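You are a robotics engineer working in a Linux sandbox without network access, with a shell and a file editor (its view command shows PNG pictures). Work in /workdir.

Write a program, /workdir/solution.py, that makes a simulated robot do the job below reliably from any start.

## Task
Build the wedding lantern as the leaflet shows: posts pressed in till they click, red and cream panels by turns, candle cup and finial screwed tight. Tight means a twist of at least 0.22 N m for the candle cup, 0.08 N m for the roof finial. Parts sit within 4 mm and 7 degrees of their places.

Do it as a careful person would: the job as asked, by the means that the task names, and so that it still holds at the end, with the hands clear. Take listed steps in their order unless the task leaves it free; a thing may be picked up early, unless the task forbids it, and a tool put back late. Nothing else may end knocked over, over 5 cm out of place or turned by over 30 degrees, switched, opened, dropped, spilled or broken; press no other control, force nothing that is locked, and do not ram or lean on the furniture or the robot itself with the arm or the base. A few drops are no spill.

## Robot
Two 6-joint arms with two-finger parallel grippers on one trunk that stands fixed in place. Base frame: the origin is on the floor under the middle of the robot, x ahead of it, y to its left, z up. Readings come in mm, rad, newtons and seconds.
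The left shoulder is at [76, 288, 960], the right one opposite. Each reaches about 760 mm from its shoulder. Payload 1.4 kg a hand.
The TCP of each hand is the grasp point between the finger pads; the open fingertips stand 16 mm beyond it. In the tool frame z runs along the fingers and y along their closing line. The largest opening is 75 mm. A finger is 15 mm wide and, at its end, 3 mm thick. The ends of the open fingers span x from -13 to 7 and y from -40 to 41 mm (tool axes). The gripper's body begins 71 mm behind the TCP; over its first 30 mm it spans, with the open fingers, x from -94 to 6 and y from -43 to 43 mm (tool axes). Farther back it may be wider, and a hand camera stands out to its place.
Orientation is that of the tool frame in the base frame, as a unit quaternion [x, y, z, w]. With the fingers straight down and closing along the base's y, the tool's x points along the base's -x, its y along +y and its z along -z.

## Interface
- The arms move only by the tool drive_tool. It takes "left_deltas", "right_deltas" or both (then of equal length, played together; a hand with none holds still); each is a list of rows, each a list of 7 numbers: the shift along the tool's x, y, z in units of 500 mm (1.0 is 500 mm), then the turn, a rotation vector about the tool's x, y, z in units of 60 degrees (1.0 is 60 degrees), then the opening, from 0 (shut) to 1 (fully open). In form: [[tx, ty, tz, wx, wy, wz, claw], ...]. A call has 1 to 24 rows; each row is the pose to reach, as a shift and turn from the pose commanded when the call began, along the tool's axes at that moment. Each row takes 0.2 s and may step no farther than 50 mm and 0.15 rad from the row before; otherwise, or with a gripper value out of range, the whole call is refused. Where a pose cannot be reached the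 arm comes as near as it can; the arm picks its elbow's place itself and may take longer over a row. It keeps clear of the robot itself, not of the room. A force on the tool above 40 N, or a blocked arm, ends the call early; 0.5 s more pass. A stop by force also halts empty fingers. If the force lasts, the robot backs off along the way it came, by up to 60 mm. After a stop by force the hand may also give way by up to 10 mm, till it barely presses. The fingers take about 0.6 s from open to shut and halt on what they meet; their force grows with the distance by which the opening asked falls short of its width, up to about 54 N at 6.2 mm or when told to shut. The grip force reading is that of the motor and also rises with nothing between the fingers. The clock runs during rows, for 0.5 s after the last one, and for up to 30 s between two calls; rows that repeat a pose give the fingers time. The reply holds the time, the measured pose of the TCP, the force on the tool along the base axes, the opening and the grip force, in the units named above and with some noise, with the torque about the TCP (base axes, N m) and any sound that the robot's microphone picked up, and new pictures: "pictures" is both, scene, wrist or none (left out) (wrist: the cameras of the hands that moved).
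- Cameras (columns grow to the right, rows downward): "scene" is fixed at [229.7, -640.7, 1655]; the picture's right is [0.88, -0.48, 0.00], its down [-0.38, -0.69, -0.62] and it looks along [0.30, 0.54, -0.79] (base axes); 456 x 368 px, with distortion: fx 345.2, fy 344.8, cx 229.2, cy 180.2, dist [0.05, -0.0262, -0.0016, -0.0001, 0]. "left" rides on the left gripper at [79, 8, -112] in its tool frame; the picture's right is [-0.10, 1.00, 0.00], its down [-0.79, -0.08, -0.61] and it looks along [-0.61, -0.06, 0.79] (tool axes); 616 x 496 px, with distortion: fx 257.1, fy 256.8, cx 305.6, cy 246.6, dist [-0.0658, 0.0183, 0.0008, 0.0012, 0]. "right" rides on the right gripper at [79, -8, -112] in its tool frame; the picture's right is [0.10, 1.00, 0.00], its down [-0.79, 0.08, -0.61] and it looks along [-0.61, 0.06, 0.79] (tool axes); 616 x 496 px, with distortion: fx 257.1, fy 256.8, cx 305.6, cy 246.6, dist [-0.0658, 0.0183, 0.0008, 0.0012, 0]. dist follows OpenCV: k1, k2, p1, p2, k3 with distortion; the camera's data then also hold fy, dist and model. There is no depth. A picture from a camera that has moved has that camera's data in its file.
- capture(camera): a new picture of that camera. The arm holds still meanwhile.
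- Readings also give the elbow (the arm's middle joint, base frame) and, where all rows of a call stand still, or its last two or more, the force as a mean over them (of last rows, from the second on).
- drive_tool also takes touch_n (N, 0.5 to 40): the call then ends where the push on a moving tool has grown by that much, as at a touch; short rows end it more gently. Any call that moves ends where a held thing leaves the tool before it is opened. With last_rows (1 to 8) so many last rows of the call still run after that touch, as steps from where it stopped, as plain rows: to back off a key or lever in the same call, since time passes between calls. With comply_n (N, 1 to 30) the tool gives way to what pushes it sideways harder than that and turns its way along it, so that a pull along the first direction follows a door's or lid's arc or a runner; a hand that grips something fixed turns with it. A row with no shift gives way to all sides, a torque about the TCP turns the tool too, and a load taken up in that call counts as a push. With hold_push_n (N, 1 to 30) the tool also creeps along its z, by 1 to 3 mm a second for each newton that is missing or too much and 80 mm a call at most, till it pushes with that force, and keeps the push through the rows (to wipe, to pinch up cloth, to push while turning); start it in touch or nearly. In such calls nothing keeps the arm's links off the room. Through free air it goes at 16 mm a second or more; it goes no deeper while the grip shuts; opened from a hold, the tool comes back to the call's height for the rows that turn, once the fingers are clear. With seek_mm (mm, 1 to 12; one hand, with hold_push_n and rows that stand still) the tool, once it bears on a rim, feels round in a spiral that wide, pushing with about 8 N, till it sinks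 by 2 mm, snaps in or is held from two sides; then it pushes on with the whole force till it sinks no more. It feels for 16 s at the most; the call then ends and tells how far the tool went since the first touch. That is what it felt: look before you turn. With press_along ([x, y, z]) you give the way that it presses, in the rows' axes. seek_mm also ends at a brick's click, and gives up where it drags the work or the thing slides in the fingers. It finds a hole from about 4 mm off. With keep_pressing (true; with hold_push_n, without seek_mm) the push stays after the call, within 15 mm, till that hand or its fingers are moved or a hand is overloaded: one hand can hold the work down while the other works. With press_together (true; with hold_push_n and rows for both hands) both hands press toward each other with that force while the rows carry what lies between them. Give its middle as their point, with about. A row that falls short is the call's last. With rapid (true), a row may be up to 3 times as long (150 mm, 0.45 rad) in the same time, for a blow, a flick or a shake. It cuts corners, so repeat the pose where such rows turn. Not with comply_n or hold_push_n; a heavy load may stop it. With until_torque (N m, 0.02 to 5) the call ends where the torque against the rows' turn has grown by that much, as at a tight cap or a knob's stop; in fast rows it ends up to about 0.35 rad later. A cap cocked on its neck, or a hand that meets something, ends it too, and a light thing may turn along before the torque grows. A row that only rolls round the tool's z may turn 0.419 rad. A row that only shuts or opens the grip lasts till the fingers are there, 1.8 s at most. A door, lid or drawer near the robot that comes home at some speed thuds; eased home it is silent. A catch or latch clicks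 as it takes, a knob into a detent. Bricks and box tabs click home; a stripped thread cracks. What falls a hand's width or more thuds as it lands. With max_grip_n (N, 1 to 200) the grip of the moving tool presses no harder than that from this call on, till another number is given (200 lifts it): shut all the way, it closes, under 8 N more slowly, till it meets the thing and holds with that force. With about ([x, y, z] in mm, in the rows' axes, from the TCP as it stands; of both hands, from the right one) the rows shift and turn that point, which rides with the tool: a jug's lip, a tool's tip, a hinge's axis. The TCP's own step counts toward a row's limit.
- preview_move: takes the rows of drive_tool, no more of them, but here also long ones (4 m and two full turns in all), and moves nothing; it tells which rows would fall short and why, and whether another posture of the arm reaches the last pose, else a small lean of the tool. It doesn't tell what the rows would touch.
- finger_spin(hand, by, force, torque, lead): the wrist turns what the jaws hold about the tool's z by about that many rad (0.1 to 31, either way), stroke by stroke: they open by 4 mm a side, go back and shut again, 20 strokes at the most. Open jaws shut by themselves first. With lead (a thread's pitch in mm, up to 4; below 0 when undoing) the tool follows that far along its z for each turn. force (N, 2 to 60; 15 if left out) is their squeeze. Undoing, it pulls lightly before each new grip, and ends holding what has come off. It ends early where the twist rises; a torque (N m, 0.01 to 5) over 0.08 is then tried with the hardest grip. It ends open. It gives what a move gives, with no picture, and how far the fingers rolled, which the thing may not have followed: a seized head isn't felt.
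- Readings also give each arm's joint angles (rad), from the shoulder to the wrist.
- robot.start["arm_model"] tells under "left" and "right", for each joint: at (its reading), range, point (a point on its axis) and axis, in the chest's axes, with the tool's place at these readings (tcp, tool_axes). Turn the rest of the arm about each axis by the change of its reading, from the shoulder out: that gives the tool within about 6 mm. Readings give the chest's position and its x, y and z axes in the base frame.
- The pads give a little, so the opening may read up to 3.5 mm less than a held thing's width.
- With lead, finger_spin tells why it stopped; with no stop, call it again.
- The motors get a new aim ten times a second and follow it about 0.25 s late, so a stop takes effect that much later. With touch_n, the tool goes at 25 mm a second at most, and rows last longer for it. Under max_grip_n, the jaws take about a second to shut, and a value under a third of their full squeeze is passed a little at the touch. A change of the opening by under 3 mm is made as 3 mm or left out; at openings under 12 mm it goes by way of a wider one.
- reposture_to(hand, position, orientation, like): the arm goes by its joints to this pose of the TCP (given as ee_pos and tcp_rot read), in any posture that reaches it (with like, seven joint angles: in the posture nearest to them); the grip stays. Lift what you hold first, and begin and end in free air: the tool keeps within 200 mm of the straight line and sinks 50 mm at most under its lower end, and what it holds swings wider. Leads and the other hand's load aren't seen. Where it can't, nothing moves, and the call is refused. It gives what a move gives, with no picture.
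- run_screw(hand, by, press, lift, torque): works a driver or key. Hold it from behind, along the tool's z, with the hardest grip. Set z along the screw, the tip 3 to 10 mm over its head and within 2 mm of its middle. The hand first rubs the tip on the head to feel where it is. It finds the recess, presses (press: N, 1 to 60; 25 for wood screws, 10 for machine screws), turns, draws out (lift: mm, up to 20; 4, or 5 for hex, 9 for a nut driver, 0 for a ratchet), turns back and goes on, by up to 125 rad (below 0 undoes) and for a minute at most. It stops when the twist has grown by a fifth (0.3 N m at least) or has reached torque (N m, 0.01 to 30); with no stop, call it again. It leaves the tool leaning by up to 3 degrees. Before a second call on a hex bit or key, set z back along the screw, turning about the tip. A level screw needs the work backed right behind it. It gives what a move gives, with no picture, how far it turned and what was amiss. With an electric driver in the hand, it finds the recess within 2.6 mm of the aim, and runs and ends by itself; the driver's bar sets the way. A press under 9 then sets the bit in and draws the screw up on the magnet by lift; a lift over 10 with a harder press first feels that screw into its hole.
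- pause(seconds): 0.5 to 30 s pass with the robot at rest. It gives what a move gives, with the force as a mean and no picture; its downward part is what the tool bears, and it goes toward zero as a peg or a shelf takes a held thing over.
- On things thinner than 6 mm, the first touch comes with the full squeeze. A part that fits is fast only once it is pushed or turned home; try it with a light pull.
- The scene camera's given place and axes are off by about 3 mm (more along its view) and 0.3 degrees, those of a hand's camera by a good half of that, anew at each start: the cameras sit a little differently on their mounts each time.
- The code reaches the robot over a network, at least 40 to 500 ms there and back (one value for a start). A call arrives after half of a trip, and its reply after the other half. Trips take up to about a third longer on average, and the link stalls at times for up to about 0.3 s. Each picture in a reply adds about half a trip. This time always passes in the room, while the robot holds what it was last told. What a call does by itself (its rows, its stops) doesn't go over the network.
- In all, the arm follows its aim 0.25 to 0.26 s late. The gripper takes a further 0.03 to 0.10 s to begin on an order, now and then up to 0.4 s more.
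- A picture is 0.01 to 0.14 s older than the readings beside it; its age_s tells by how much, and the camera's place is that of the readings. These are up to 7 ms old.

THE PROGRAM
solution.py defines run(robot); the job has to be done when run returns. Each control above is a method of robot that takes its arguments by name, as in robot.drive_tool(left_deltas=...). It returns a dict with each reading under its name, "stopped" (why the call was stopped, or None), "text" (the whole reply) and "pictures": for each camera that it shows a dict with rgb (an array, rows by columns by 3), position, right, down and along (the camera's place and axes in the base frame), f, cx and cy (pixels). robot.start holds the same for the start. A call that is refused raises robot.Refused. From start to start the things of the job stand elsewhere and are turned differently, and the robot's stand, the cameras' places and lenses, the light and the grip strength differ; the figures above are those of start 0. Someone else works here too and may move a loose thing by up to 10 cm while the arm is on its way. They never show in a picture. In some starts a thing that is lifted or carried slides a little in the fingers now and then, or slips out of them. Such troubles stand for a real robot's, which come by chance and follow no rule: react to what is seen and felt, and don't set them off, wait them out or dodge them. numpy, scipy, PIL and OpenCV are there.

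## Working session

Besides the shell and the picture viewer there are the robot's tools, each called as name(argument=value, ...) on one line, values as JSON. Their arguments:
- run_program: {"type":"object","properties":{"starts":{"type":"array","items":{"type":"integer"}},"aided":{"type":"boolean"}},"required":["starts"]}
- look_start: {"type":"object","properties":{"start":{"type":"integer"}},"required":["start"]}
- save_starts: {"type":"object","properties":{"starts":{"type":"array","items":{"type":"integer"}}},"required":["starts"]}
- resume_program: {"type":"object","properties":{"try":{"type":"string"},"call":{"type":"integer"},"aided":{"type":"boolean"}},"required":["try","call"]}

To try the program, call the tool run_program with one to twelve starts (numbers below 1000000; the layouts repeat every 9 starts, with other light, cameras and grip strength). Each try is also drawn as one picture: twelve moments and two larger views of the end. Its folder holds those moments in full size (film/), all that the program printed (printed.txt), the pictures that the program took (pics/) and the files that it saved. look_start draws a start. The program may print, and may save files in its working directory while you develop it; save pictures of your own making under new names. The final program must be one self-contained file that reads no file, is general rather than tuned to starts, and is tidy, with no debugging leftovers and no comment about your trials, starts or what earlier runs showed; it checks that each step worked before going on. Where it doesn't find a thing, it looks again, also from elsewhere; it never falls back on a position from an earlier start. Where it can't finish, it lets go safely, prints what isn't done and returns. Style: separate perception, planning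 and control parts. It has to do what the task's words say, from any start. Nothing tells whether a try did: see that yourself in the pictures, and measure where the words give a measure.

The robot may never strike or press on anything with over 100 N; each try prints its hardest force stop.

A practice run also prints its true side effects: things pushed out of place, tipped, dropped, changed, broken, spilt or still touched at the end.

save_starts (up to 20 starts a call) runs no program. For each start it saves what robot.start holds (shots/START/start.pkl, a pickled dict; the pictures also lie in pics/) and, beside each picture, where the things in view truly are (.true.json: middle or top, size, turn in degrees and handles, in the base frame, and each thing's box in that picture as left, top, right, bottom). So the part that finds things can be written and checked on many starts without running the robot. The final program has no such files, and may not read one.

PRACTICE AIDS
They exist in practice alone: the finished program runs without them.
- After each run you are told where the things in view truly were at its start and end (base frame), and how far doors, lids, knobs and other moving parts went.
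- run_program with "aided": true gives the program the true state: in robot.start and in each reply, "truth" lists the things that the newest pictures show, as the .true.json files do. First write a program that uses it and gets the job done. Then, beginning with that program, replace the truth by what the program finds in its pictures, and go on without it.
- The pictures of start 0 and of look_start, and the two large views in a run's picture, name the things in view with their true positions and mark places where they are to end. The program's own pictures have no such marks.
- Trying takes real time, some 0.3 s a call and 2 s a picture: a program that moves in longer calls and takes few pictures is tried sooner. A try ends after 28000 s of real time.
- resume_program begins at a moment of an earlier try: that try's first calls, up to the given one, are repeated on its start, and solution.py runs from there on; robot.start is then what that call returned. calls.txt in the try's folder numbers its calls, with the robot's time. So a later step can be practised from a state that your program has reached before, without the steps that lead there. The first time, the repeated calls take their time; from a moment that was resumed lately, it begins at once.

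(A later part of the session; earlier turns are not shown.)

```bash
cd /workdir; cat src/d_vision.py
```

```text
# ======================================================================================
# Perception: pictures
# ======================================================================================

# Brightness, red over green and green over blue, as logarithms against the table's colour:
# their means, then their spreads.
COLOURS = {
    "table": ((-0.08, 0.0, 0.0), (0.22, 0.04, 0.04)),
    "grey": ((-0.85, 0.17, 0.14), (0.25, 0.045, 0.045)),
    "dark wood": ((-0.90, 0.44, 0.18), (0.32, 0.085, 0.06)),
    "light wood": ((-0.25, 0.36, 0.45), (0.30, 0.06, 0.08)),
    "brass": ((-0.45, 0.42, 1.05), (0.40, 0.11, 0.25)),
    "red": ((-0.70, 1.00, 0.24), (0.35, 0.20, 0.14)),
    "white": ((-0.10, 0.23, 0.27), (0.25, 0.05, 0.05)),
}
CLEAR_MATCH = 0.72      # the share of a thing's edge points that a picture bears out where it is beyond doubt
PANEL_PROUD = 4.0       # a panel that shows higher than this is not in its slot


class View:
    """A picture with the belief about the camera that took it."""

    def __init__(self, world, name, picture):
        self.world, self.name, self.camera = world, name, world.cameras[name]
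        self.rgb = np.asarray(picture["rgb"], np.float32)
        self.focal = np.array([picture["f"], picture.get("fy", picture["f"])])
        self.centre = np.array([picture["cx"], picture["cy"]])
        self.distortion = np.array(picture.get("dist", np.zeros(5)), float)
        self.smooth = cv2.GaussianBlur(self.rgb, (0, 0), 0.7)
        self.linear = cv2.GaussianBlur((self.rgb / 255) ** 2.2, (0, 0), 0.7)

    def pixels(self, points):
        """Where points of the room fall in the picture; far outside it if behind the camera."""
        local = apply(inverse(self.camera.pose), points)
        depth = np.maximum(local[..., 2], 1e-3)
        x, y = np.clip(local[..., 0] / depth, -3, 3), np.clip(local[..., 1] / depth, -3, 3)
        k1, k2, p1, p2, _ = self.distortion
        square = np.minimum(x * x + y * y, 3)
        gain = 1 + k1 * square + k2 * square ** 2
        bent = np.stack([x * gain + 2 * p1 * x * y + p2 * (square + 2 * x * x),
                         y * gain + p1 * (square + 2 * y * y) + 2 * p2 * x * y], -1)
        return np.where(local[..., 2:] > 20, bent * self.focal + self.centre, -1e3)

    def inside(self, pixels, border=5):
        return ((pixels > border) & (pixels < np.array(self.rgb.shape[1::-1]) - 1 - border)).all(-1)

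    def scale(self, place):
        """Pixels per millimetre at a place."""
        return self.focal[0] / np.linalg.norm(place - self.camera.place)

    def unhidden(self, points, owner=None, ignored=()):
        """Which points lie in the picture and behind neither the robot nor a known part."""
        eye, seen = self.camera.place, self.inside(self.pixels(points))
        screens = [(thing.shape, thing.pose, (-0.15, 0.3) if thing is owner else (0.7, 2.5))
                   for thing in self.world.things if (thing.found or thing is owner) and thing not in ignored]
        for side, arm in self.world.arms.items():
            own = side == self.name
            screens += [(shape, where, (1.0 if own else 4.0, 2.5)) for shape, where in arm.bodies()[:1 if own else None]]
        for shape, where, slack in screens:
            if seen.any():
                back = inverse(where)
                seen[seen] = ~shape.hides(apply(back, eye), apply(back, points[seen]), *slack)
        return seen

    def edge_maps(self):
        """For twelve directions, how clear an edge with that normal each pixel shows."""
        blurred = cv2.GaussianBlur(self.smooth, (0, 0), 0.8)
        gx, gy = cv2.Sobel(blurred, -1, 1, 0, scale=1 / 8), cv2.Sobel(blurred, -1, 0, 1, scale=1 / 8)
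        xx, xy, yy = (gx * gx).sum(2), (gx * gy).sum(2), (gy * gy).sum(2)
        maps = []
        for angle in np.arange(12) * np.pi / 12:
            cos, sin = np.float32(np.cos(angle)), np.float32(np.sin(angle))
            along = np.maximum(xx * cos * cos + 2 * xy * cos * sin + yy * sin * sin, 0)
            clear = np.maximum(np.sqrt(along) - 1.5 * np.sqrt(np.maximum(xx + yy - along, 0)), 0)
            maps.append(cv2.GaussianBlur(clear / (clear + 4), (0, 0), 1.0))
        return np.pad(np.array(maps)[:, 1:-1, 1:-1], ((0, 0), (1, 1), (1, 1)), constant_values=0.15)

    def support(self, pixels, bins):
        """How many clear edges of these directions the picture has, for each set of pixels."""
        _, height, width = self.edge_maps.shape
        column = np.clip(pixels[..., 0] + 0.5, 0, width - 1).astype(np.int32)
        row = np.clip(pixels[..., 1] + 0.5, 0, height - 1).astype(np.int32)
        return self.edge_maps.ravel()[(bins * height + row) * width + column].sum(-1)

    def tones(self):
        """Each pixel's colour against that of the table, which is the bluest bright thing in view."""
        red, green, blue = np.moveaxis(np.log(self.smooth + 6), 2, 0)
        tones = np.stack([(red + green + blue) / 3, red - green, green - blue], -1)
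        blueness = (blue - red) * (blue > green + 0.04) * (tones[..., 0] > 4.3)
        bluish = tones[blueness > max(0.65 * np.percentile(blueness, 99), 0.12)]
        return tones - (np.median(bluish, axis=0) if len(bluish) > 500 else np.array([5.0, -0.14, -0.18]))

    def colour_maps(self):
        """For each colour, how well each pixel shows it, from 0 to 1."""
        return {name: 1 / (1 + ((((self.tones - mean) / size) ** 2).sum(-1) / 8) ** 2)
                for name, (mean, size) in COLOURS.items()}

    def colour_at(self, colour, points):
        pixels = self.pixels(points)
        inside = self.inside(pixels, 0)
        column, row = np.moveaxis(np.where(inside[..., None], np.round(pixels), 0).astype(int), -1, 0)
        return np.where(inside, self.colour_maps[colour][row, column], 0.3)

    def edges_near(self, pixels, normals, dark, reach):
        """The offsets and strengths of the three clearest edges across each of these pixels."""
        steps = np.arange(-reach - 1, reach + 1.01, 0.5)
        tangents = np.c_[-normals[:, 1], normals[:, 0]]
        grid = ((pixels + np.multiply.outer([-1, 0, 1], tangents))[:, :, None]
                + steps[:, None] * normals[:, None]).astype(np.float32).reshape(-1, len(steps), 2)

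        def slopes(image):
            profile = cv2.remap(image, grid, None, cv2.INTER_CUBIC, borderMode=cv2.BORDER_REPLICATE)
            profile = profile.reshape(3, len(pixels), len(steps), 3).mean(0)
            return profile[:, 2:] - profile[:, :-2]

        slope = slopes(self.smooth)
        contrast, light = np.linalg.norm(slope, axis=2), np.linalg.norm(slopes(self.linear), axis=2)
        before, at, after = light[:, :-2], light[:, 1:-1], light[:, 2:]
        peaks = (at >= after) & (at > before) & (dark[:, None] * slope[:, 1:-1, 0] <= 0)
        strengths = peaks * contrast[:, 1:-1]
        offsets = steps[2:-2] + 0.25 * (before - after) / np.minimum(before - 2 * at + after, -1e-9)
        best = np.argsort(-strengths, axis=1)[:, :3]
        return np.take_along_axis(offsets * peaks, best, 1), np.take_along_axis(strengths, best, 1)


class Outline:
    """The visible edge points of a thing in a view, and the picture's edges near them."""

    def __init__(self, view, thing):
        self.view, self.thing = view, thing
        rows = thing.shape.outline(apply(inverse(thing.pose), view.camera.place))
        rows = rows[view.unhidden(apply(thing.pose, rows[:, :3]), thing)]
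        self.points, self.ways, self.dark, self.faint = rows[:, :3], rows[:, 3:6], rows[:, 6], rows[:, 7] > 0
        self.aim()

    def __len__(self):
        return len(self.points)

    def project(self, change=np.eye(4)):
        return self.view.pixels(apply(self.thing.pose @ change, self.points))

    def aim(self):
        """Takes the pixels, normals and pixel motions per twist at the believed pose."""
        self.pixels = self.project()
        tangents = unit(self.view.pixels(apply(self.thing.pose, self.points + 0.3 * self.ways)) - self.pixels)
        self.normals = np.c_[tangents[:, 1], -tangents[:, 0]]
        changes = [pose(turn(axis * 1e-3)) for axis in np.eye(3)] + [level(*axis * 1e-3) for axis in np.eye(3)]
        self.motion = np.stack([(self.project(change) - self.pixels) * 1e3 for change in changes], -1)
        self.jacobian = np.einsum("ki,kij->kj", self.normals, self.motion)

    def bins(self):
        return np.round(np.arctan2(self.normals[:, 1], self.normals[:, 0]) * 12 / np.pi).astype(int) % 12

    def support(self, pixels):
        return self.view.support(pixels, self.bins())

    def search(self, reach):
        self.aim()
        self.offsets, self.strengths = self.view.edges_near(self.pixels, self.normals, self.dark, reach)

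    def misses(self):
        return self.offsets - ((self.project() - self.pixels) * self.normals).sum(1)[:, None]

    def equations(self, tolerance):
        """The normal equations for the thing's twist; edges beyond the tolerance hardly count."""
        misses = self.misses()
        weights = (np.minimum(self.strengths / 12, 1) ** 2) / (1 + (misses / tolerance) ** 2) ** 2
        best = weights.argmax(1)[:, None]
        miss, weight = np.take_along_axis(misses, best, 1)[:, 0], np.take_along_axis(weights, best, 1)[:, 0]
        weighted = self.jacobian.T * weight / 0.45 ** 2
        swelling = (self.jacobian[:, 3:] * self.points) @ self.thing.shape.thin
        weighted -= np.outer(weighted @ swelling, swelling * weight) / (swelling ** 2 @ weight + 30)
        return weighted @ self.jacobian, weighted @ miss

    def agreement(self):
        """The share of the edge points that the picture bears out."""
        met = ((np.abs(self.misses()) < 0.9) & (self.strengths > 3.5)).any(1)
        return met.sum() / max((met | ~self.faint).sum(), 1)


class EdgeFit:
    """An iterated Kalman update from outlines, which can be kept or undone."""

    MODEL_NOISE = np.square(spread(0.12, 0.12, 0.12, 0.15))

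    def __init__(self, belief):
        self.belief, self.prior, self.step, self.last = belief, belief.means(), np.zeros(len(belief.covariance)), None

    def improve(self, outlines, tolerances):
        link = np.vstack([outline.thing.twist_against(outline.view.camera) for outline in outlines])
        noise = np.diag(np.tile(self.MODEL_NOISE, len(outlines)))
        for tolerance in tolerances:
            matrices, vectors = zip(*(outline.equations(tolerance) for outline in outlines))
            self.last = link, block_diag(*matrices), noise
            self.step = self.belief.gain(*self.last) @ (np.concatenate(vectors) + self.last[1] @ link @ self.step)
            self.belief.restore(self.prior)
            self.belief.shift(self.step)

    def keep(self):
        self.belief.sharpen(*self.last)

    def undo(self):
        self.belief.restore(self.prior)
        self.step[:] = 0


def colour_share(view, thing, instead=None):
    """How well the picture shows a thing's own colours, or another one instead, where it is believed."""
    shares = []
    for colour, points in thing.shape.spots:
        if colour != "table":
            points = apply(thing.pose, points)
            shares += list(view.colour_at(instead or colour, points[view.unhidden(points, ignored=[thing])]))
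    return np.mean(shares) if shares else 0.0


def stands_out(view, thing):
    """Whether a fitted thing shows clearly enough, by edges, colours and the table round it, to be no other."""
    outline = Outline(view, thing)
    if len(outline) < 28:
        return False
    outline.search(2)
    around = [apply(thing.pose, points) for colour, points in thing.shape.spots if colour == "table" and not thing.parent]
    bare = [share for points in around for share in view.colour_at("table", points[view.unhidden(points)])]
    return outline.agreement() > CLEAR_MATCH and colour_share(view, thing) > 0.6 and np.mean(bare or [1]) > 0.55


def match_coarsely(outlines):
    """Takes as edges the outlines' best match when moved as one, by sampling what the belief allows."""
    view, first = outlines[0].view, outlines[0].thing
    link = first.twist_against(view.camera)
    variances, root = np.linalg.eigh(link @ first.belief.covariance @ link.T)
    root *= np.sqrt(np.abs(variances))
    motions = [outline.motion @ adjoint(inverse(outline.thing.pose) @ first.pose) @ root for outline in outlines]
    every = sum(map(len, outlines)) // 250 + 1
    motion = np.vstack(motions)[::every].astype(np.float32)
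    pixels = np.vstack([outline.pixels for outline in outlines])[::every].astype(np.float32)
    bins = np.concatenate([outline.bins() for outline in outlines])[::every]
    _, sizes, ways = np.linalg.svd(motion.reshape(-1, 6) / np.sqrt(len(motion)), full_matrices=False)
    if np.linalg.norm(sizes) < 1:
        return False
    random = np.random.default_rng(0)
    count = int(np.clip(40 * np.prod(np.maximum(sizes, 1)), 1500, 30000))
    samples = np.r_[np.zeros((1, 6)), random.normal(size=(count, 6)) * np.where(sizes > 1, 1.5, 0.5)]
    for scatter in (1.6, 0.8, 0.4, 0):
        batches = np.array_split((samples @ ways).astype(np.float32), len(samples) // 500)
        moves = ((batch @ motion.reshape(-1, 6).T).reshape(len(batch), -1, 2) for batch in batches)
        scores = np.concatenate([view.support(pixels + move, bins) for move in moves]) * (1 - 0.008 * (samples ** 2).sum(1))
        best = samples[np.argsort(-scores)[:40]]
        samples = np.r_[best, np.repeat(best, 25, 0) + random.normal(size=(1000, 6)) * scatter / np.maximum(sizes, 1.5)]
    for outline, own in zip(outlines, motions):
        outline.offsets = (own @ (best[0] @ ways) * outline.normals).sum(1)[:, None]
        outline.strengths = np.full_like(outline.offsets, 3.0)
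    return True


def fit_edges(view, things):
    """Moves the belief to where the outlines best meet the picture's edges; gives the fit, the outlines and a score."""
    def visible():
        outlines = [Outline(view, thing) for thing in things]
        outlines = [outline for outline in outlines if len(outline) >= 10]
        return outlines if sum(map(len, outlines)) >= 14 else []

    fit, outlines = EdgeFit(view.world.belief), visible()
    if outlines and match_coarsely(outlines):
        fit.improve(outlines, (1e3, 1e3))
        outlines = visible()
    if not outlines:
        return fit, [], 0.0
    for reach, tolerances in ((4, (3, 2, 1.5)), (3, (1.5, 1, 0.8)), (2, (0.8,))):
        for outline in outlines:
            outline.search(reach)
        fit.improve(outlines, tolerances)
    return fit, outlines, np.average([outline.agreement() for outline in outlines], weights=list(map(len, outlines)))


def fit_freely(view, things):
    """As fit_edges, but allows for an arm that bends more than thought and for things moved on the table."""
    belief, arm, root = view.world.belief, view.camera.parent, things[0].root
    expected = inverse(view.camera.pose) @ root.pose
    link = root.twist_against(view.camera)[3:5]
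    doubt = link @ belief.covariance @ link.T + np.eye(2)
    fit, outlines, score = fit_edges(view, things)
    if root.parent:
        return fit, outlines
    if arm and sum(map(len, outlines)) > 100 and score < CLEAR_MATCH:
        fitted, covariance = belief.means(), belief.covariance.copy()
        fit.undo()
        arm.allow_for_contact()
        wider = fit_edges(view, things)
        if wider[2] > max(score + 0.1, CLEAR_MATCH):
            fit, outlines, score = wider
        else:
            belief.restore(fitted)
            belief.covariance = covariance
    move = inverse(view.camera.pose @ expected) @ root.pose
    if move[:2, 3] @ np.linalg.solve(doubt, move[:2, 3]) > 2.5 ** 2:
        fit.undo()
        if score > CLEAR_MATCH:
            root.mean = root.mean @ level(*move[:2, 3], 0, yaw_of(move))
            root.loosen(spread(0, 3 * bool(root.shape.period), 8, 0))
            fit, outlines, _ = fit_edges(view, things)
    return fit, outlines


def track(view, things):
    """Fits things that stand on one another: True for the seen, False for the missed, None for the hidden."""
    fit, outlines = fit_freely(view, things)
    seen = dict.fromkeys(things)
    for outline in outlines:
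        seen[outline.thing] = bool(outline.agreement() >= 0.5 and colour_share(view, outline.thing, "table") < 0.4)
    good = [outline for outline in outlines if seen[outline.thing]]
    if sum(map(len, good)) <= sum(map(len, outlines)) / 2:
        fit.undo()
        return {thing: verdict and False for thing, verdict in seen.items()}
    fit.improve(good, (0.7,))
    fit.keep()
    return seen


def best_match(views, thing, poses, costs):
    """Of many poses near the believed one, that which the pictures bear out best for its cost."""
    support, count = 0.0, 10
    for outline in (Outline(view, thing) for view in views):
        if len(outline):
            points = outline.points @ poses[:, :3, :3].transpose(0, 2, 1) + poses[:, None, :3, 3]
            support, count = support + outline.support(outline.view.pixels(points)), count + len(outline)
    return poses[np.argmax(support / count - costs)]


def follow_slip(views, thing):
    """Finds a held thing in the pictures, where it may have swung or slid between the pads."""
    allow_for_slip(thing)
    with thing.belief.on_trial():
        fits = [fit_edges(view, [thing])[1:] for view in views]
    if any(outlines and score < 0.8 for outlines, score in fits):
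        pads = thing.parent.pose @ level(*PAD)
        held = inverse(pads) @ thing.pose
        step = 0.8 / np.linalg.norm(apply(held, thing.shape.cloud), axis=1).max()
        swings = np.arange(-round(0.4 / step), round(0.4 / step) + 1) * step
        slides = box(range(-6, 7, 2), [0], range(-16, 7))
        poses = np.repeat([pads @ pose(turn(Y * swing)) @ held for swing in swings], len(slides), 0)
        poses[:, :3, 3] += np.tile(slides @ [np.cross(pads[:3, 1], Z), pads[:3, 1], Z], (len(swings), 1))
        costs = np.add.outer((swings / 0.25) ** 2, (slides[:, 0] / 3) ** 2 + (slides[:, 2] / 10) ** 2).ravel() / 70
        thing.mean = inverse(thing.parent.pose) @ best_match(views, thing, poses, costs)
        thing.loosen(np.array([0.2 * DEG, 1.5 * step, 0.2 * DEG, 1.2, 0.1, 1.0]), inverse(thing.mean) @ level(*PAD))
    return any([track(view, [thing])[thing] for view in views])


def follow_lean(views, panel):
    """Finds how a panel leans in its slot, and tells how much higher than believed it stands."""
    changes = box(np.arange(-4, 4.1, 0.5) * DEG, (-1, 0, 1), np.arange(-1, 16, 0.5))
    poses = np.array([panel.pose @ pose(turn(Y * lean), (0, aside, up)) for lean, aside, up in changes])
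    change = inverse(panel.pose) @ best_match(views, panel, poses, 0.03 * (changes[:, 2] > 2) + np.abs(changes[:, 0]) / 10)
    panel.mean = panel.mean @ pose(change[:3, :3], change[:3, 3] * (change[2, 3] > PANEL_PROUD))
    return change[2, 3]


def observe(view, first=(), skipped=()):
    """Updates the belief from all that a view shows, and tells for each thing whether it was seen."""
    world, groups, seen = view.world, {}, {}
    things = [thing for thing in world.known()
              if thing not in skipped and (view.name == "scene" or view.scale(thing.root.place) > 0.55)]
    things.sort(key=lambda thing: (thing not in first, -thing.root.shape.radius * view.scale(thing.root.place)))
    for thing in things:
        if not (thing is world.foot and world.deck.parent is thing):
            groups.setdefault(thing.root, []).append(thing)
    for group in groups.values():
        seen.update(track(view, group))
    return seen


def candidates(view, thing, around, reach):
    """The upright poses on the table at which a view best shows a thing's colours and edges."""
    shape = thing.shape
    step = np.clip(shape.radius / 10, 3, 9)
    xs, ys = (np.arange(around[axis] - reach[axis], around[axis] + reach[axis], step) for axis in (0, 1))
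    places = np.stack(np.meshgrid(xs, ys, [TABLE_Z], indexing="ij"), -1).reshape(-1, 3)
    free = view.inside(view.pixels(places + shape.middle), 0)
    for other in view.world.known():
        if not other.rides_on(thing) and other.parent is None:
            local = apply(inverse(other.pose), places + Z * 3)
            for planes in other.shape.solids:
                free &= (local @ planes[:, :3].T + planes[:, 3]).max(1) > 0.4 * shape.radius
    scores, yaws = np.zeros(len(places)), np.zeros(len(places))
    for yaw in np.arange(0, shape.period, 5 * DEG) if shape.period > np.pi else [0.0]:
        own, table = [], []
        for colour, points in shape.spots:
            shares = view.colour_at(colour, places[free, None] + apply(level(yaw=yaw), points))
            (table if colour == "table" else own).append(shares)
        score = np.zeros(len(places))
        score[free] = np.hstack(own).mean(1) * (0.4 + 0.6 * np.hstack(table).mean(1))
        yaws, scores = np.where(score > scores, yaw, yaws), np.maximum(score, scores)
    results = []
    while len(results) < 3 and scores.max() > 0.25:
        best = scores.argmax()
        results.append((scores[best], level(*places[best], yaws[best])))
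        scores[np.linalg.norm(places - places[best], axis=1) < shape.radius] = 0
    return results


def detect(view, thing, around=(620, 0), reach=(300, 620)):
    """Looks for a thing that stands somewhere on the table, and takes it into the belief."""
    period = thing.shape.period
    for _, guess in candidates(view, thing, around, reach):
        if 0 < period < np.pi:
            with thing.belief.on_trial():
                guess = max((guess @ level(yaw=yaw) for yaw in np.arange(0, period, 4 * DEG)),
                            key=lambda turned: edge_support(view, thing, turned))
        if confirm(view, [thing], None, guess, spread(0.1, 3 if period else 0, 8, 0.2)):
            return True
    return False


def recognise(view, thing):
    """Looks for a thing, with all that stands on it, in its seats and round its last place on the table."""
    group = sorted(view.world.load_of(thing), key=lambda rider: rider is not thing)
    guesses = [(parent, mean, spread(1, 1, 1, 1)) for parent, mean in thing.haunts.items() if parent]
    if None in thing.haunts:
        guesses += [(None, thing.haunts[None] @ level(yaw=yaw * DEG), spread(0.1, 2.5, 25 if yaw else 45, 0.2))
                    for yaw in (0, -8, 8, -16, 16, -24, 24, -32)]
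    return any(confirm(view, group, *guess) for guess in guesses)


def confirm(view, things, parent, mean, deviations):
    """Takes the first of these things into the belief if a view shows it, or the others on it, near a pose."""
    world, thing = view.world, things[0]
    before = world.belief.means(), world.belief.covariance.copy(), thing.parent
    thing.put(parent, mean, deviations)
    if parent is None:
        world.belief.covariance = carry_along(thing, adjoint(inverse(mean)) @ view.camera.twist(), view.camera.place)
    world.mark(thing, True)
    clear = [stands_out(view, other) for other, seen in track(view, things).items() if seen]
    world.mark(thing, 3 * sum(clear) > len(clear))
    if not thing.found:
        world.belief.restore(before[0])
        world.belief.covariance, thing.parent = before[1:]
    return thing.found


def carry_along(thing, camera_twist, eye):
    """The covariance in which a thing placed by one view slides on the table as that view errs."""
    ray = apply(inverse(thing.pose), eye)
    change = np.eye(len(thing.belief.covariance))
    change[thing.slots[3:5]] += camera_twist[3:5] - np.outer(ray[:2] / ray[2], camera_twist[5])
    return change @ thing.belief.covariance @ change.T


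def edge_support(view, thing, where):
    """How well the picture's edges match the thing near a pose, allowing for a small shift."""
    thing.mean = where
    outline = Outline(view, thing)
    if not len(outline):
        return 0.0
    shifts = box(range(-4, 5), range(-4, 5), [0])[:, None, :2] * max(1.0, 2 * view.scale(thing.place))
    return outline.support(outline.pixels + shifts).max() / len(outline)


class Table:
    """The table top as the scene camera shows it."""

    def __init__(self, view):
        xs, ys = np.arange(250, 1000, 5), np.arange(-700, 700, 5)
        places = box(xs, ys, [TABLE_Z])
        bare = (view.colour_at("table", places) > 0.5).reshape(len(xs), len(ys)).astype(np.uint8)
        _, labels, stats, _ = cv2.connectedComponentsWithStats(cv2.morphologyEx(bare, cv2.MORPH_OPEN, np.ones((3, 3))))
        self.edges = ConvexHull(places[(labels == 1 + stats[1:, cv2.CC_STAT_AREA].argmax()).ravel(), :2]).equations
        self.places = places[self.margin(places) > 20]

    def margin(self, places):
        """How far places lie inside the table's edge."""
        return -(places[..., :2] @ self.edges[:, :2].T + self.edges[:, 2]).max(-1)
```

```bash
cd /workdir; cat src/a_geometry.py src/b_shapes.py; cat dev/harness.py dev/x.py
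```

```text
"""Builds the wedding lantern: deck, candle cup, candle, posts, panels, crown, roof and finial.

The readings of the arms are off by degrees, so one Kalman filter holds the errors of the
arms and cameras together with the poses of all parts, and every picture refines it by fitting
the parts' edges. Units are mm, rad and N. Poses are 4 x 4 matrices; twists are (turn, shift).
"""
import collections
import contextlib
import dataclasses
import functools
import itertools
import math

import cv2
import numpy as np
from scipy.linalg import block_diag
from scipy.sparse.csgraph import dijkstra
from scipy.spatial import ConvexHull
from scipy.spatial.transform import Rotation

# ======================================================================================
# Geometry
# ======================================================================================

DEG = np.pi / 180
X, Y, Z = np.eye(3)


def turn(vector):
    """The rotation matrix of a rotation vector."""
    return cv2.Rodrigues(np.asarray(vector, float))[0]


def turn_vector(matrix):
    return Rotation.from_matrix(matrix[:3, :3]).as_rotvec()


def pose(rotation=np.eye(3), place=(0, 0, 0)):
    result = np.eye(4)
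    result[:3, :3], result[:3, 3] = rotation, place
    return result


def level(x=0.0, y=0.0, z=0.0, yaw=0.0):
    """An upright pose."""
    return pose(turn(Z * yaw), (x, y, z))


def shifted(start, shift):
    return pose(start[:3, :3], start[:3, 3] + shift)


def inverse(transform):
    back = transform[:3, :3].T
    return pose(back, -back @ transform[:3, 3])


def apply(transform, points):
    return np.asarray(points, float) @ transform[:3, :3].T + transform[:3, 3]


def adjoint(transform):
    """Carries a twist from the axes of a pose to those of its parent."""
    rotation = transform[:3, :3]
    result = np.zeros((6, 6))
    result[:3, :3] = result[3:, 3:] = rotation
    result[3:, :3] = np.cross(transform[:3, 3], rotation.T).T
    return result


def between(first, second, share):
    """The pose at a share of the straight way from one pose to another."""
    rotation = turn(turn_vector(first)) @ turn(turn_vector(inverse(first) @ second) * share)
    return pose(rotation, first[:3, 3] + (second - first)[:3, 3] * share)


def unit(vectors):
    return vectors / np.maximum(np.linalg.norm(vectors, axis=-1, keepdims=True), 1e-12)


def wrap(angle, period=2 * np.pi):
    return (angle + period / 2) % period - period / 2


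def yaw_of(transform):
    return np.arctan2(transform[1, 0], transform[0, 0])


def tilt_of(transform):
    return np.arccos(np.clip(transform[2, 2], -1, 1))


def ring(radius, z, count=20):
    angles = np.arange(count) * 2 * np.pi / count
    return np.c_[radius * np.cos(angles), radius * np.sin(angles), np.full(count, float(z))]


def box(xs, ys, zs):
    return np.array(list(itertools.product(xs, ys, zs)), float)


# ======================================================================================
# Arm kinematics
# ======================================================================================

SIDES = ("left", "right")
SHOULDER = {"left": np.array([60.0, 300, 960]), "right": np.array([60.0, -300, 960])}
MIRROR = {"left": -1, "right": 1}
JOINT_LOW = np.array([-2.583, -1.536, 0.45, -1.536, 0.035, -2.059])
JOINT_HIGH = np.array([3.019, 2.059, 3.054, 1.536, 3.107, 2.059])
SHOULDER_STEP, UPPER_ARM, FOREARM, WRIST_STEP = 20.0, 264.0, (245.0, 60.0), 74.0
TCP_FROM_WRIST = np.array([44.0, 0, 166.3])
TOOL_IN_FLANGE = turn(Y * np.pi / 2)
PAD = np.array([0.0, 0, 9])                             # the point of the pads that is put on a thing
FULL_OPENING = 75.0
STIFFNESS = np.array([250, 250, 250, 10, 10, 10.0])     # of the joints, N m per rad


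def joint_frames(side, angles):
    """The frames of the six joints and of the tool, and the joints' axes."""
    mirror = MIRROR[side]
    chain = ((SHOULDER[side], Z * mirror, 0), (X * SHOULDER_STEP, Y, 0),
             (Z * UPPER_ARM, Y, np.pi / 2), ((FOREARM[0], 0, FOREARM[1]), Y, 0),
             (X * WRIST_STEP, -Z * mirror, np.pi / 2), ((0, 0, 0), X * mirror, 0))
    frame, frames, axes = np.eye(4), [], []
    for (step, axis, zero), angle in zip(chain, angles):
        frame = frame @ pose(turn(axis * (angle - zero)), step)
        frames.append(frame)
        axes.append(frame[:3, :3] @ axis)
    frames.append(frame @ pose(TOOL_IN_FLANGE, TOOL_IN_FLANGE @ TCP_FROM_WRIST))
    return np.array(frames), np.array(axes)


def tool_pose(side, angles):
    return joint_frames(side, angles)[0][-1]


def joint_angles(side, tool):
    """The elbow-up joint angles for a tool pose, or None where it is too far away."""
    mirror = MIRROR[side]
    wrist = apply(tool, -TCP_FROM_WRIST) - SHOULDER[side]
    azimuth = np.arctan2(wrist[1], wrist[0])
    flange = turn(-Z * azimuth) @ tool[:3, :3] @ TOOL_IN_FLANGE.T
    dip = np.arctan2(-flange[2, 0], flange[0, 0])
    swing = np.arcsin(np.clip(flange[1, 0], -1, 1))
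    rest = (turn(Y * dip) @ turn(Z * swing)).T @ flange
    out = np.hypot(wrist[0], wrist[1]) - SHOULDER_STEP - WRIST_STEP * np.cos(dip)
    up = wrist[2] + WRIST_STEP * np.sin(dip)
    forearm = np.hypot(*FOREARM)
    cosine = (out ** 2 + up ** 2 - UPPER_ARM ** 2 - forearm ** 2) / (2 * UPPER_ARM * forearm)
    if abs(cosine) > 1:
        return None
    bend = np.arccos(cosine)
    lean = np.arctan2(out, up) - np.arctan2(forearm * np.sin(bend), UPPER_ARM + forearm * cosine)
    elbow = bend + np.arctan2(FOREARM[1], FOREARM[0])
    return np.array([mirror * azimuth, lean, elbow, dip - lean - elbow + np.pi / 2,
                     np.pi / 2 - mirror * swing, mirror * np.arctan2(rest[2, 1], rest[1, 1])])


def joint_margin(angles):
    """How far the nearest joint is from its limit."""
    if angles is None:
        return -1.0
    return min((angles - JOINT_LOW).min(), (JOINT_HIGH - angles).min())


def pushing(side, tool, force, point):
    """The command that makes the soft joints push with a force at a point while the tool stays put."""
    angles = joint_angles(side, tool)
    if angles is None:
        return tool
    frames, axes = joint_frames(side, angles)
    torques = (np.cross(point - frames[:6, :3, 3], force) * axes).sum(1) / 1000
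    return tool_pose(side, np.clip(angles + torques / STIFFNESS, JOINT_LOW, JOINT_HIGH))


def hand_pose(place, heading, pitch):
    """A tool pose with a level closing line and the fingers pitched from down toward a heading."""
    return pose(turn(Z * heading) @ turn(Y * (np.pi - pitch)), place)


def bearing(side, place):
    """The direction from a shoulder to a place."""
    return np.arctan2(place[1] - SHOULDER[side][1], place[0] - SHOULDER[side][0])


# ======================================================================================
# Shapes of the parts and of the robot
# ======================================================================================

TABLE_Z = 740.0
FOOT_TOP, STUD_TOP = 30.0, 71.0
DECK_TOP, HUB_TOP, HOLE_RING, SLOT_RING = 18.0, 33.0, 58.0, 50.23
CUP_TOP, CUP_FLOOR = 29.0, 15.0
POST_FOOT, POST_SHOULDER, POST_TOP = 12.0, 116.5, 128.0
PANEL_TOP, SLOT_DEPTH = 116.0, 13.0
CROWN_SEAT, CROWN_TOP = 123.5, 16.0
ROOF_SEAT, ROOF_HUB_TOP, ROOF_STUD_TOP = 7.5, 55.5, 64.0
RACK_TOP = 26.0


class Shape:
    """What a thing looks like (edges, outlines of cones, coloured spots) and the room it takes."""

    def __init__(self, period=0.0, thin=np.zeros(3)):
        self.period = period            # the turn after which it looks the same; 0 if round
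        self.thin = thin                # the axes along which it is too thin for its size to tell its distance
        self.edges, self.faces, self.cones, self.spots, self.solids = [], [], [], [], []
        self.cloud, self.middle, self.radius = np.zeros((0, 3)), np.zeros(3), 0.0

    def line(self, start, end, count, dark=False, faint=False):
        """A straight edge. Dark: its left side, seen from above, is the darker. Faint: it may not show."""
        start, end = np.array(start, float), np.array(end, float)
        for share in np.arange(1, count + 1) / (count + 1):
            self.edges.append(np.r_[start + share * (end - start), unit(end - start), dark, faint])
        return self

    def loop(self, corners, count, **kind):
        for start, end in zip(corners, np.roll(corners, -1, 0)):
            self.line(start, end, count, **kind)
        return self

    def face(self, corners, counts):
        """A bright, flat patch in a dark frame; its corners run clockwise as seen from its front."""
        patch = Shape()
        for start, end, count in zip(corners, np.roll(corners, -1, 0), counts):
            patch.line(start, end, count, dark=True)
        self.faces.append((corners.mean(0), unit(np.cross(corners[2] - corners[1], corners[1] - corners[0])), patch.edges))
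        return self

    def circle(self, radius, z, count, middle=(0, 0), dark=False, faint=False):
        for x, y, _ in ring(1, 0, count):
            self.edges.append([middle[0] + radius * x, middle[1] + radius * y, z, -y, x, 0, dark, faint])
        return self

    def cone(self, low_radius, low, high_radius, high, count):
        self.cones.append((low_radius, low, high_radius, high, count))
        sides = 12 if max(low_radius, high_radius) < 8 else 24
        return self.solid(np.r_[ring(low_radius, low, sides), ring(high_radius, high, sides)])

    def solid(self, corners):
        """A convex body, kept as its planes and as points along its ridges."""
        corners = np.array(corners, float)
        hull = ConvexHull(corners)
        self.solids.append(np.unique(np.round(hull.equations, 5), axis=0))
        points = [corners]
        for face, (triangle, others) in enumerate(zip(hull.simplices, hull.neighbors)):
            for corner, other in enumerate(others):
                if other > face and hull.equations[face, :3] @ hull.equations[other, :3] < 0.999:
                    start, end = corners[np.delete(triangle, corner)]
                    points.append(np.linspace(start, end, int(np.linalg.norm(end - start) / 8) + 2))
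        cloud = np.vstack([self.cloud] + points)
        self.cloud = cloud[np.unique(np.round(cloud / 3), axis=0, return_index=True)[1]]
        self.middle = (cloud.min(0) + cloud.max(0)) / 2
        self.radius = np.linalg.norm(cloud - self.middle, axis=1).max()
        return self

    def paint(self, colour, points):
        """Spots that show a colour from wherever the thing is seen."""
        self.spots.append((colour, np.array(points, float).reshape(-1, 3)))
        return self

    def outline(self, eye):
        """Rows of point, direction, dark and faint for the edges as seen from a place."""
        rows = list(self.edges)
        for middle, normal, edges in self.faces:
            rows += edges if unit(eye - middle) @ normal > 0.2 else []
        for low_radius, low, high_radius, high, count in self.cones:
            slope = (high_radius - low_radius) / (high - low)
            cosine = (low_radius + slope * (eye[2] - low)) / max(np.hypot(eye[0], eye[1]), 1e-6)
            for sign in (-1, 1) if abs(cosine) < 1 else ():
                angle = np.arctan2(eye[1], eye[0]) + sign * np.arccos(cosine)
                outward = np.array([np.cos(angle), np.sin(angle), 0])
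                start, end = outward * low_radius + Z * low, outward * high_radius + Z * high
                rows += Shape().line(start, end, count).edges
        return np.array(rows)

    def hides(self, eye, points, grown, spare):
        """Which points lie behind this shape, grown a little, by more than a spare distance."""
        lengths = np.linalg.norm(points - eye, axis=1)
        rays = (points - eye) / lengths[:, None]
        hidden = np.zeros(len(points), bool)
        near = np.linalg.norm(np.cross(rays, self.middle - eye), axis=1) < self.radius + grown
        for planes in self.solids if near.any() else ():
            slopes = rays[near] @ planes[:, :3].T
            cuts = (grown - planes[:, :3] @ eye - planes[:, 3]) / np.where(slopes, slopes, 1e-9)
            enters = np.where(slopes < 0, cuts, 0).max(1)
            leaves = np.where(slopes >= 0, cuts, np.inf).min(1)
            hidden[near] |= (enters < leaves) & (enters < lengths[near] - spare)
        return hidden

    def distance(self, points, limit):
        """The least distance of the points from this shape, up to a limit; below 0 inside it."""
        points = points[np.linalg.norm(points - self.middle, axis=1) < self.radius + limit]
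        if not len(points):
            return limit
        return min([limit] + [(points @ planes[:, :3].T + planes[:, 3]).max(1).min()
                              for planes in self.solids])


def foot_shape():
    shape = Shape().circle(68, 4, 48).circle(68, 0, 48)
    shape.solid(np.r_[ring(67.8, 0, 48), ring(67.8, 4, 48), ring(28, 12, 48)])
    shape.circle(34, FOOT_TOP, 32, faint=True).cone(23, 21, 34, FOOT_TOP, 0).cone(28, 12, 23, 21, 0)
    shape.cone(3.9, FOOT_TOP, 3.9, STUD_TOP, 8).circle(3.9, STUD_TOP, 8).circle(3.9, FOOT_TOP, 8)
    shape.paint("grey", ring(60, 5, 12)).paint("grey", ring(22, FOOT_TOP, 6))
    return shape.paint("brass", [Z * 45, Z * 60]).paint("table", ring(84, 0, 12))


def deck_shape():
    shape = Shape(np.pi / 3).loop(ring(74, DECK_TOP, 6), 10).loop(ring(74, 0.3, 6), 8)
    shape.solid(np.r_[ring(74, 0, 6), ring(74, DECK_TOP, 6)])
    for index, hole in enumerate(ring(HOLE_RING, 0, 6)):
        shape.circle(4.4, DECK_TOP, 8, hole, dark=True)
        slot = apply(slot_pose(index), box((-2.8, 2.8), (-20.5, 20.5), [SLOT_DEPTH]))
        shape.line(slot[2], slot[3], 6, dark=True).line(slot[1], slot[0], 6, dark=True)
    shape.circle(16.2, HUB_TOP, 24).circle(16.2, DECK_TOP, 24).circle(4.4, HUB_TOP, 8, dark=True)
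    shape.cone(16.2, DECK_TOP, 16.2, HUB_TOP, 3)
    shape.paint("dark wood", ring(58, DECK_TOP, 12)).paint("dark wood", ring(38, DECK_TOP, 6))
    return shape.paint("brass", ring(10, HUB_TOP, 6)).paint("table", ring(92, 0, 12))


def hole_pose(index):
    """Where a post sits in the deck."""
    return level(yaw=index * np.pi / 3) @ level(HOLE_RING, 0, DECK_TOP - POST_FOOT + 0.5)


def slot_pose(index):
    """Where a panel sits in the deck; its x points outward."""
    return level(yaw=(index + 0.5) * np.pi / 3) @ level(SLOT_RING, 0, DECK_TOP - SLOT_DEPTH)


def cup_shape():
    shape = Shape().circle(20, CUP_TOP, 32).circle(16.2, CUP_TOP, 32, faint=True).circle(19, 11, 32, faint=True)
    shape.cone(19.8, 17, 19.9, CUP_TOP, 4).cone(19, 11, 19.8, 17, 1).circle(12, 0, 20).cone(12, 0, 12, 11, 2)
    shape.paint("brass", ring(18, CUP_TOP, 10)).paint("brass", Z * 18)
    return shape.paint("table", ring(36, 14, 8))


def candle_shape():
    shape = Shape().circle(15.5, 0, 24).circle(15.2, 38.2, 24).cone(15.5, 0, 15.5, 38, 6)
    shape.cone(1.8, 38, 3.8, 45, 1).cone(3.8, 45, 0.5, 56, 3)
    shape.paint("white", np.r_[ring(9, 10, 4), ring(9, 24, 4)])
    return shape.paint("table", ring(40, 15, 8))


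def finial_shape():
    shape = Shape().circle(12, 0, 24).circle(12, 15, 24, faint=True).cone(12, 0, 12, 15, 5)
    shape.cone(12, 15, 4, 20, 0).cone(4, 20, 7, 26, 0).cone(7, 26, 5.4, 29.5, 1).cone(5.4, 29.5, 0.5, 34.6, 2)
    shape.paint("brass", ring(7, 9, 6)).paint("brass", Z * 22)
    return shape.paint("table", ring(24, 6, 8))


def post_shape():
    shape = Shape(thin=X + Y).cone(2, 0, 3.9, 4, 2).cone(3.9, 4, 3.9, POST_FOOT, 3).circle(2, 0.2, 12)
    shape.cone(6.4, POST_FOOT, 6.4, 25, 3).cone(6.3, 25, 6.4, 46, 3).cone(6.45, 46, 6.45, POST_SHOULDER, 10)
    shape.circle(6.4, POST_FOOT - 0.3, 16).circle(6.4, 27.4, 12, faint=True).circle(6.45, POST_SHOULDER, 12)
    shape.cone(3.4, POST_SHOULDER, 3.4, 122.5, 1).cone(3.4, 122.5, 1.1, POST_TOP, 2).circle(1.1, POST_TOP, 6)
    return shape.paint("dark wood", np.outer(np.linspace(25, 105, 6), Z))


def panel_shape(colour):
    corners = box((-2.5, 2.5), (-20, 20), (0, PANEL_TOP))
    shape = Shape(np.pi, thin=X).solid(corners).loop(corners[[1, 5, 7, 3]], 5).loop(corners[[0, 4, 6, 2]], 5)
    for low in (0, 2, 4, 6):
        shape.line(corners[low], corners[low + 1], 12)
    for yaw in (0, np.pi):
        shape.face(apply(level(yaw=yaw), box([2.5], (-17, 17), (18.55, 110.6))[[0, 1, 3, 2]]), (18, 8, 18, 8))
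    return shape.paint(colour, box([0], (-10, 10), (35, 55, 80, 100)))


def crown_shape():
    outer, inner = ring(74, 0, 6), ring(46.3, 0, 6)
    shape = Shape(np.pi / 3).loop(outer, 8).loop(outer + Z * CROWN_TOP, 10)
    shape.loop(inner, 5).loop(inner + Z * CROWN_TOP, 8)
    for index, hole in enumerate(ring(HOLE_RING, 0, 6)):
        shape.circle(4.3, CROWN_TOP, 8, hole, dark=True)
        wall = np.r_[outer[[index - 1, index]], inner[[index - 1, index]]]
        shape.solid(np.r_[wall, wall + Z * CROWN_TOP])
    shape.paint("dark wood", ring(56, 12, 12)).paint("table", ring(14, 8, 5))
    return shape.paint("table", ring(92, 0, 12))


def roof_shape():
    rim, eaves, waist, neck = ring(84, 9, 6), ring(84, 12.5, 6), ring(46, 22, 6), ring(15, 40, 6)
    shape = Shape(np.pi / 3).loop(eaves, 10).solid(np.r_[rim, eaves, waist]).solid(np.r_[waist, neck])
    shape.circle(12.8, ROOF_HUB_TOP, 20).circle(12.8, 40, 20).cone(12.8, 40, 12.8, ROOF_HUB_TOP, 4)
    shape.cone(3, ROOF_HUB_TOP, 3, ROOF_STUD_TOP, 2).circle(3, ROOF_STUD_TOP, 8)
    shape.solid(np.r_[ring(44, 0, 6), ring(44, 9, 6)])
    shape.paint("red", ring(62, 17, 13)).paint("red", ring(38, 26, 7))
    return shape.paint("brass", ring(5, 50, 3)).paint("table", ring(98, 4, 12))


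def rack_shape():
    corners = box((-155, 155), (-60, 60), (0, RACK_TOP))
    shape = Shape(2 * np.pi).solid(corners).loop(corners[[1, 5, 7, 3]], 14).loop(corners[[0, 4, 6, 2]], 10)
    for low in (0, 2, 4, 6):
        shape.line(corners[low], corners[low + 1], 2)
    shape.paint("light wood", box(np.linspace(-148, 148, 9), (-53, 10, 54), [RACK_TOP]))
    shape.paint("table", box(np.linspace(-140, 140, 5), (-85, 85), [10]))
    shape.paint("table", box((-180, 180), (-40, 0, 40), [10]))
    for index in range(6):
        shape.paint("dark wood", apply(post_in_rack(index), [Z * 90]))
        shape.paint("red" if index < 3 else "white", apply(panel_in_rack(index), [Z * 95]))
    return shape


def post_in_rack(index):
    return level(54 * index - 135, 44, RACK_TOP - POST_FOOT)


def panel_in_rack(index):
    return level(54 * index - 135, -27, 5)


@functools.cache
def gripper_shape(width):
    """The fingers at an opening, the gripper's body and its camera, in the tool frame."""
    shape = Shape()
    finger = np.array([[5, 0, 16], [-5, 0, 16], [5, 3, 16], [-5, 3, 16], [-20, 0, 0], [8, 8, -5],
                       [7, 0, -66], [7, 23, -60], [-42, 0, -42], [-42, 12, -42]], float)
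    root = box((-44, 7), (0, 22), (-78, -60))
    for sign in (-1, 1):
        for part in (finger, root):
            shape.solid((part + Y * width / 2) * [1, sign, 1])
    shape.solid(box((-94, 6), (-44, 44), (-101, -71)))
    return shape.solid(np.r_[ring(34, -101, 12), ring(34, -190, 12)] - X * TCP_FROM_WRIST[0])


CAMERA_SHAPE = Shape().solid(box((68, 108), (-28, 28), (-142, -106))).solid(box((-10, 80), (-14, 14), (-160, -130)))
LINK_SHAPES = {1: Shape().solid(box((-42, 42), (-42, 42), (-40, UPPER_ARM + 40))),
               2: Shape().solid(box((-40, FOREARM[0] + 35), (-40, 40), (-10, FOREARM[1] + 40))),
               3: Shape().solid(box((-35, WRIST_STEP + 38), (-45, 45), (-45, 75)))}


# ---------------------------------------------------------------- development harness
import pickle, time, os, glob, traceback, re as _re
np.set_printoptions(precision=1, suppress=True, linewidth=200)
import builtins
cv2.setNumThreads(1)
_LOG = open('log.txt', 'w')
def print(*a): builtins.print(*a, file=_LOG, flush=True)
class Rec:
    def __init__(s, robot): s.r = robot; s.start = robot.start; s.Refused = robot.Refused; s.n = 0; s.calls = []; s.truth = {}; s.verbose = False
    def __getattr__(s, k):
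        f = getattr(s.r, k)
        def g(**a):
            r = f(**a); s.n += 1; s.last = r
            s.calls.append((k, a, {x: y for x, y in r.items() if x != 'pictures'}))
            extra = [l for l in r['text'].split('\n') if not _re.match(r'(time_s|left_|right_|chest|left joints|right joints|stops so far|stopped in row)', l)]
            if (extra and k != 'capture') or r['stopped']: print('   #%d' % s.n, k, r['stopped'], extra)
            return r
        return g
LOOKS = []
def snapshot(w):
    fr = w.belief.frames
    return dict(P=w.belief.covariance.astype(np.float64).copy(), means=w.belief.means(), parents=[fr.index(f.parent) if f.parent else None for f in fr],
                found=[t.found for t in w.things], arms={k: (a.reading, a.angles, a.width) for k, a in w.arms.items()})
def restore(w, s):
    fr = w.belief.frames
    if len(s['P']) != len(w.belief.covariance):
        keep = np.concatenate([f.slots[:len(m)] if m.ndim == 1 else f.slots for f, m in zip(fr, s['means'])]); w.belief.covariance[np.ix_(keep, keep)] = s['P']
        w.belief.restore([np.r_[m, f.mean[len(m):]] if m.ndim == 1 else m for f, m in zip(fr, s['means'])])
    else: w.belief.covariance = s['P'].copy(); w.belief.restore(s['means'])
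    for f, p in zip(fr, s['parents']): f.parent = None if p is None else fr[p]
    for t, f in zip(w.things, s['found']): t.found = f
    for k, a in w.arms.items(): a.reading, a.angles, a.width = s['arms'][k]; a.motor = a.angles[0]; a.cached = None, None
def rel(T): return '[%.1f %.1f %.1f | %.1f %.1f %.1f]' % (*T[:3, 3], *(turn_vector(T) / DEG))
_observe, _view = observe, Hand.view
def _v(self, camera=None):
    v = _view(self, camera); name = v.name; r = REC.last; v.n = REC.n
    flush(); LOOKS.append(dict(n=REC.n, name=name, pic=r['pictures'][name], snap=snapshot(self.world), truth=r.get('truth'))); return v
Hand.view = _v
def observe(view, first=(), skipped=()):
    t0 = time.process_time(); before = {t: inverse(view.camera.pose) @ t.pose for t in first}
    snap = snapshot(view.world); seen = _observe(view, first, skipped); o = ''
    for t in first:
        ol = Outline(view, t)
        if len(ol): ol.search(2)
        d = (inverse(view.camera.pose) @ t.pose - before[t])[:3, 3]
        o += ' %s %s n%d a%.2f d%s' % (t.name, seen.get(t), len(ol), ol.agreement() if len(ol) else 0, view.camera.pose[:3, :3] @ d)
    print('  look #%d %s%s seen %d missed %s %.1fs' % (getattr(view, 'n', 0), view.name, o, sum(x is True for x in seen.values()), [t.name for t, x in seen.items() if x is False], time.process_time() - t0))
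    for l in LOOKS:
        if l['n'] == getattr(view, 'n', 0): l['first'] = [t.name for t in first]; l['skipped'] = [t.name for t in skipped]; l['after'] = view.world.belief.means(); l['snap'] = snap
    return seen
def checkpoint(b, name):
    print('== checkpoint', name, 'call', REC.n, 't', b.hands['left'].reply['time_s'], b.hands['right'].reply['time_s'])
    pickle.dump(dict(snap=snapshot(b.world), hands={k: (h.aim, h.trim, h.opening) for k, h in b.hands.items()}, n=REC.n, extra={k: (v.__dict__ if k == 'table' and v else v) for k, v in b.__dict__.items() if k not in ('robot', 'world', 'hands', 'eyes', 'watcher', 'refusals', 'handlings', 'misholds')}, start=START), open('cp_%s.pkl' % name, 'wb'))
def begin(robot, resume=None):
    global REC, START
    REC = Rec(robot); START = robot.start; LOOKS.clear()
    if resume:
        c = pickle.load(open(glob.glob('/workdir/runs/%03d_*/cp_%s.pkl' % resume)[0], 'rb')); START = REC.start = c['start']; REC.n = c['n']; REC.last = robot.start
    b = Builder(REC)
    if resume:
        restore(b.world, c['snap']); b.__dict__.update({k: v for k, v in c['extra'].items() if k != 'table'})
        for k, h in b.hands.items(): h.aim, h.trim, h.opening = c['hands'][k]; h.reply = robot.start; h.aim_is_sure = True
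    return b
def flush(keep=2):
    os.makedirs('looks', exist_ok=True)
    while len(LOOKS) > keep:
        l = LOOKS.pop(0); l['snap']['P'] = l['snap']['P'].astype(np.float32); l['pic'] = dict(l['pic'], rgb=cv2.imencode('.png', np.asarray(l['pic']['rgb'], np.uint8))[1])
        pickle.dump(l, open('looks/%04d.pkl' % l['n'], 'wb'))
def finish():
    flush(0); pickle.dump(dict(start=START, calls=REC.calls), open('log.pkl', 'wb'))
def run(robot):
    try: script(robot)
    except Exception: print(traceback.format_exc()); builtins.print(traceback.format_exc()[-600:])
    finish()
def tr(h, *names): return [(t['name'], t['centre'], t['yaw'], t['tilt']) for t in h.reply.get('truth', []) if any(n in t['name'] for n in names)]
def go(b, first=None, last=None):
    steps = b.steps(); names = [n for n, _ in steps]
    for k in range(names.index(first) if first else 0, names.index(last) + 1 if last else len(steps)):
        print('STEP', names[k]); t0 = time.process_time()
        if not b.attempt(*steps[k]): print('FAILED', names[k]); builtins.print('FAILED', names[k]); return False
        checkpoint(b, 's%d' % k); print('   cpu %.1f' % (time.process_time() - t0), time.strftime('%H:%M:%S'))
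    return True
import sys as _sys
def _wrap(owner, name, after):
    f = owner[name] if isinstance(owner, dict) else getattr(owner, name)
    def g(*a, **k):
        r = f(*a, **k); after(r, _sys._getframe(1).f_locals, *a); return r
    owner.__setitem__(name, g) if isinstance(owner, dict) else setattr(owner, name, g)
_wrap(Hand, 'miss', lambda r, l, h, *a: print("     miss %.2f" % r, rel(inverse(l['base'].pose @ l['target']) @ l['thing'].pose), "slack %.2f" % (h.arm.mean[25] / DEG)))
_wrap(Builder, 'offset_in_contact', lambda r, l, b, h, *a: print("     offset", rel(r), h.force()))
_wrap(globals(), 'follow_slip', lambda r, l, v, t: print("     held", r, rel(t.mean), t.parent.width))
_wrap(globals(), 'best_match', lambda r, l, v, t, *a: print("     match", rel(inverse(t.pose) @ r)))
_wrap(globals(), 'follow_lean', lambda r, l, v, t: print("     placed", r, rel(inverse(l['where']) @ t.mean)))
_wrap(globals(), 'plan_stroke', lambda r, l, *a: print("   stroke", r[0], round((r[1] - r[2]) / DEG), round(r[3] / DEG)))
_wrap(globals(), 'confirm', lambda r, l, v, ts, p, m, d: r and print("   confirmed", ts[0].name, p and p.name, rel(ts[0].mean)))
_wrap(Hand, 'twist', lambda r, l, h: print("      twist %.2f" % r, h.reply[f"{h.side}_moment"], h.force()))
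_wrap(Hand, 'look', lambda r, l, h, *a: 'heights' in l and print("   height %.2f" % (inverse(l['seat']) @ l['thing'].mean)[2, 3], rel(l['base'].pose)))
_wrap(Hand, 'set_opening', lambda r, l, h, o, *a: o == 0 and print("   width", r, '#%d' % REC.n))
def script(robot):
    b = begin(robot); w = b.world
    b.ATTEMPTS = 12
    go(b)
    b.ATTEMPTS = 6; print('STEP end')
    b.let_go()
```

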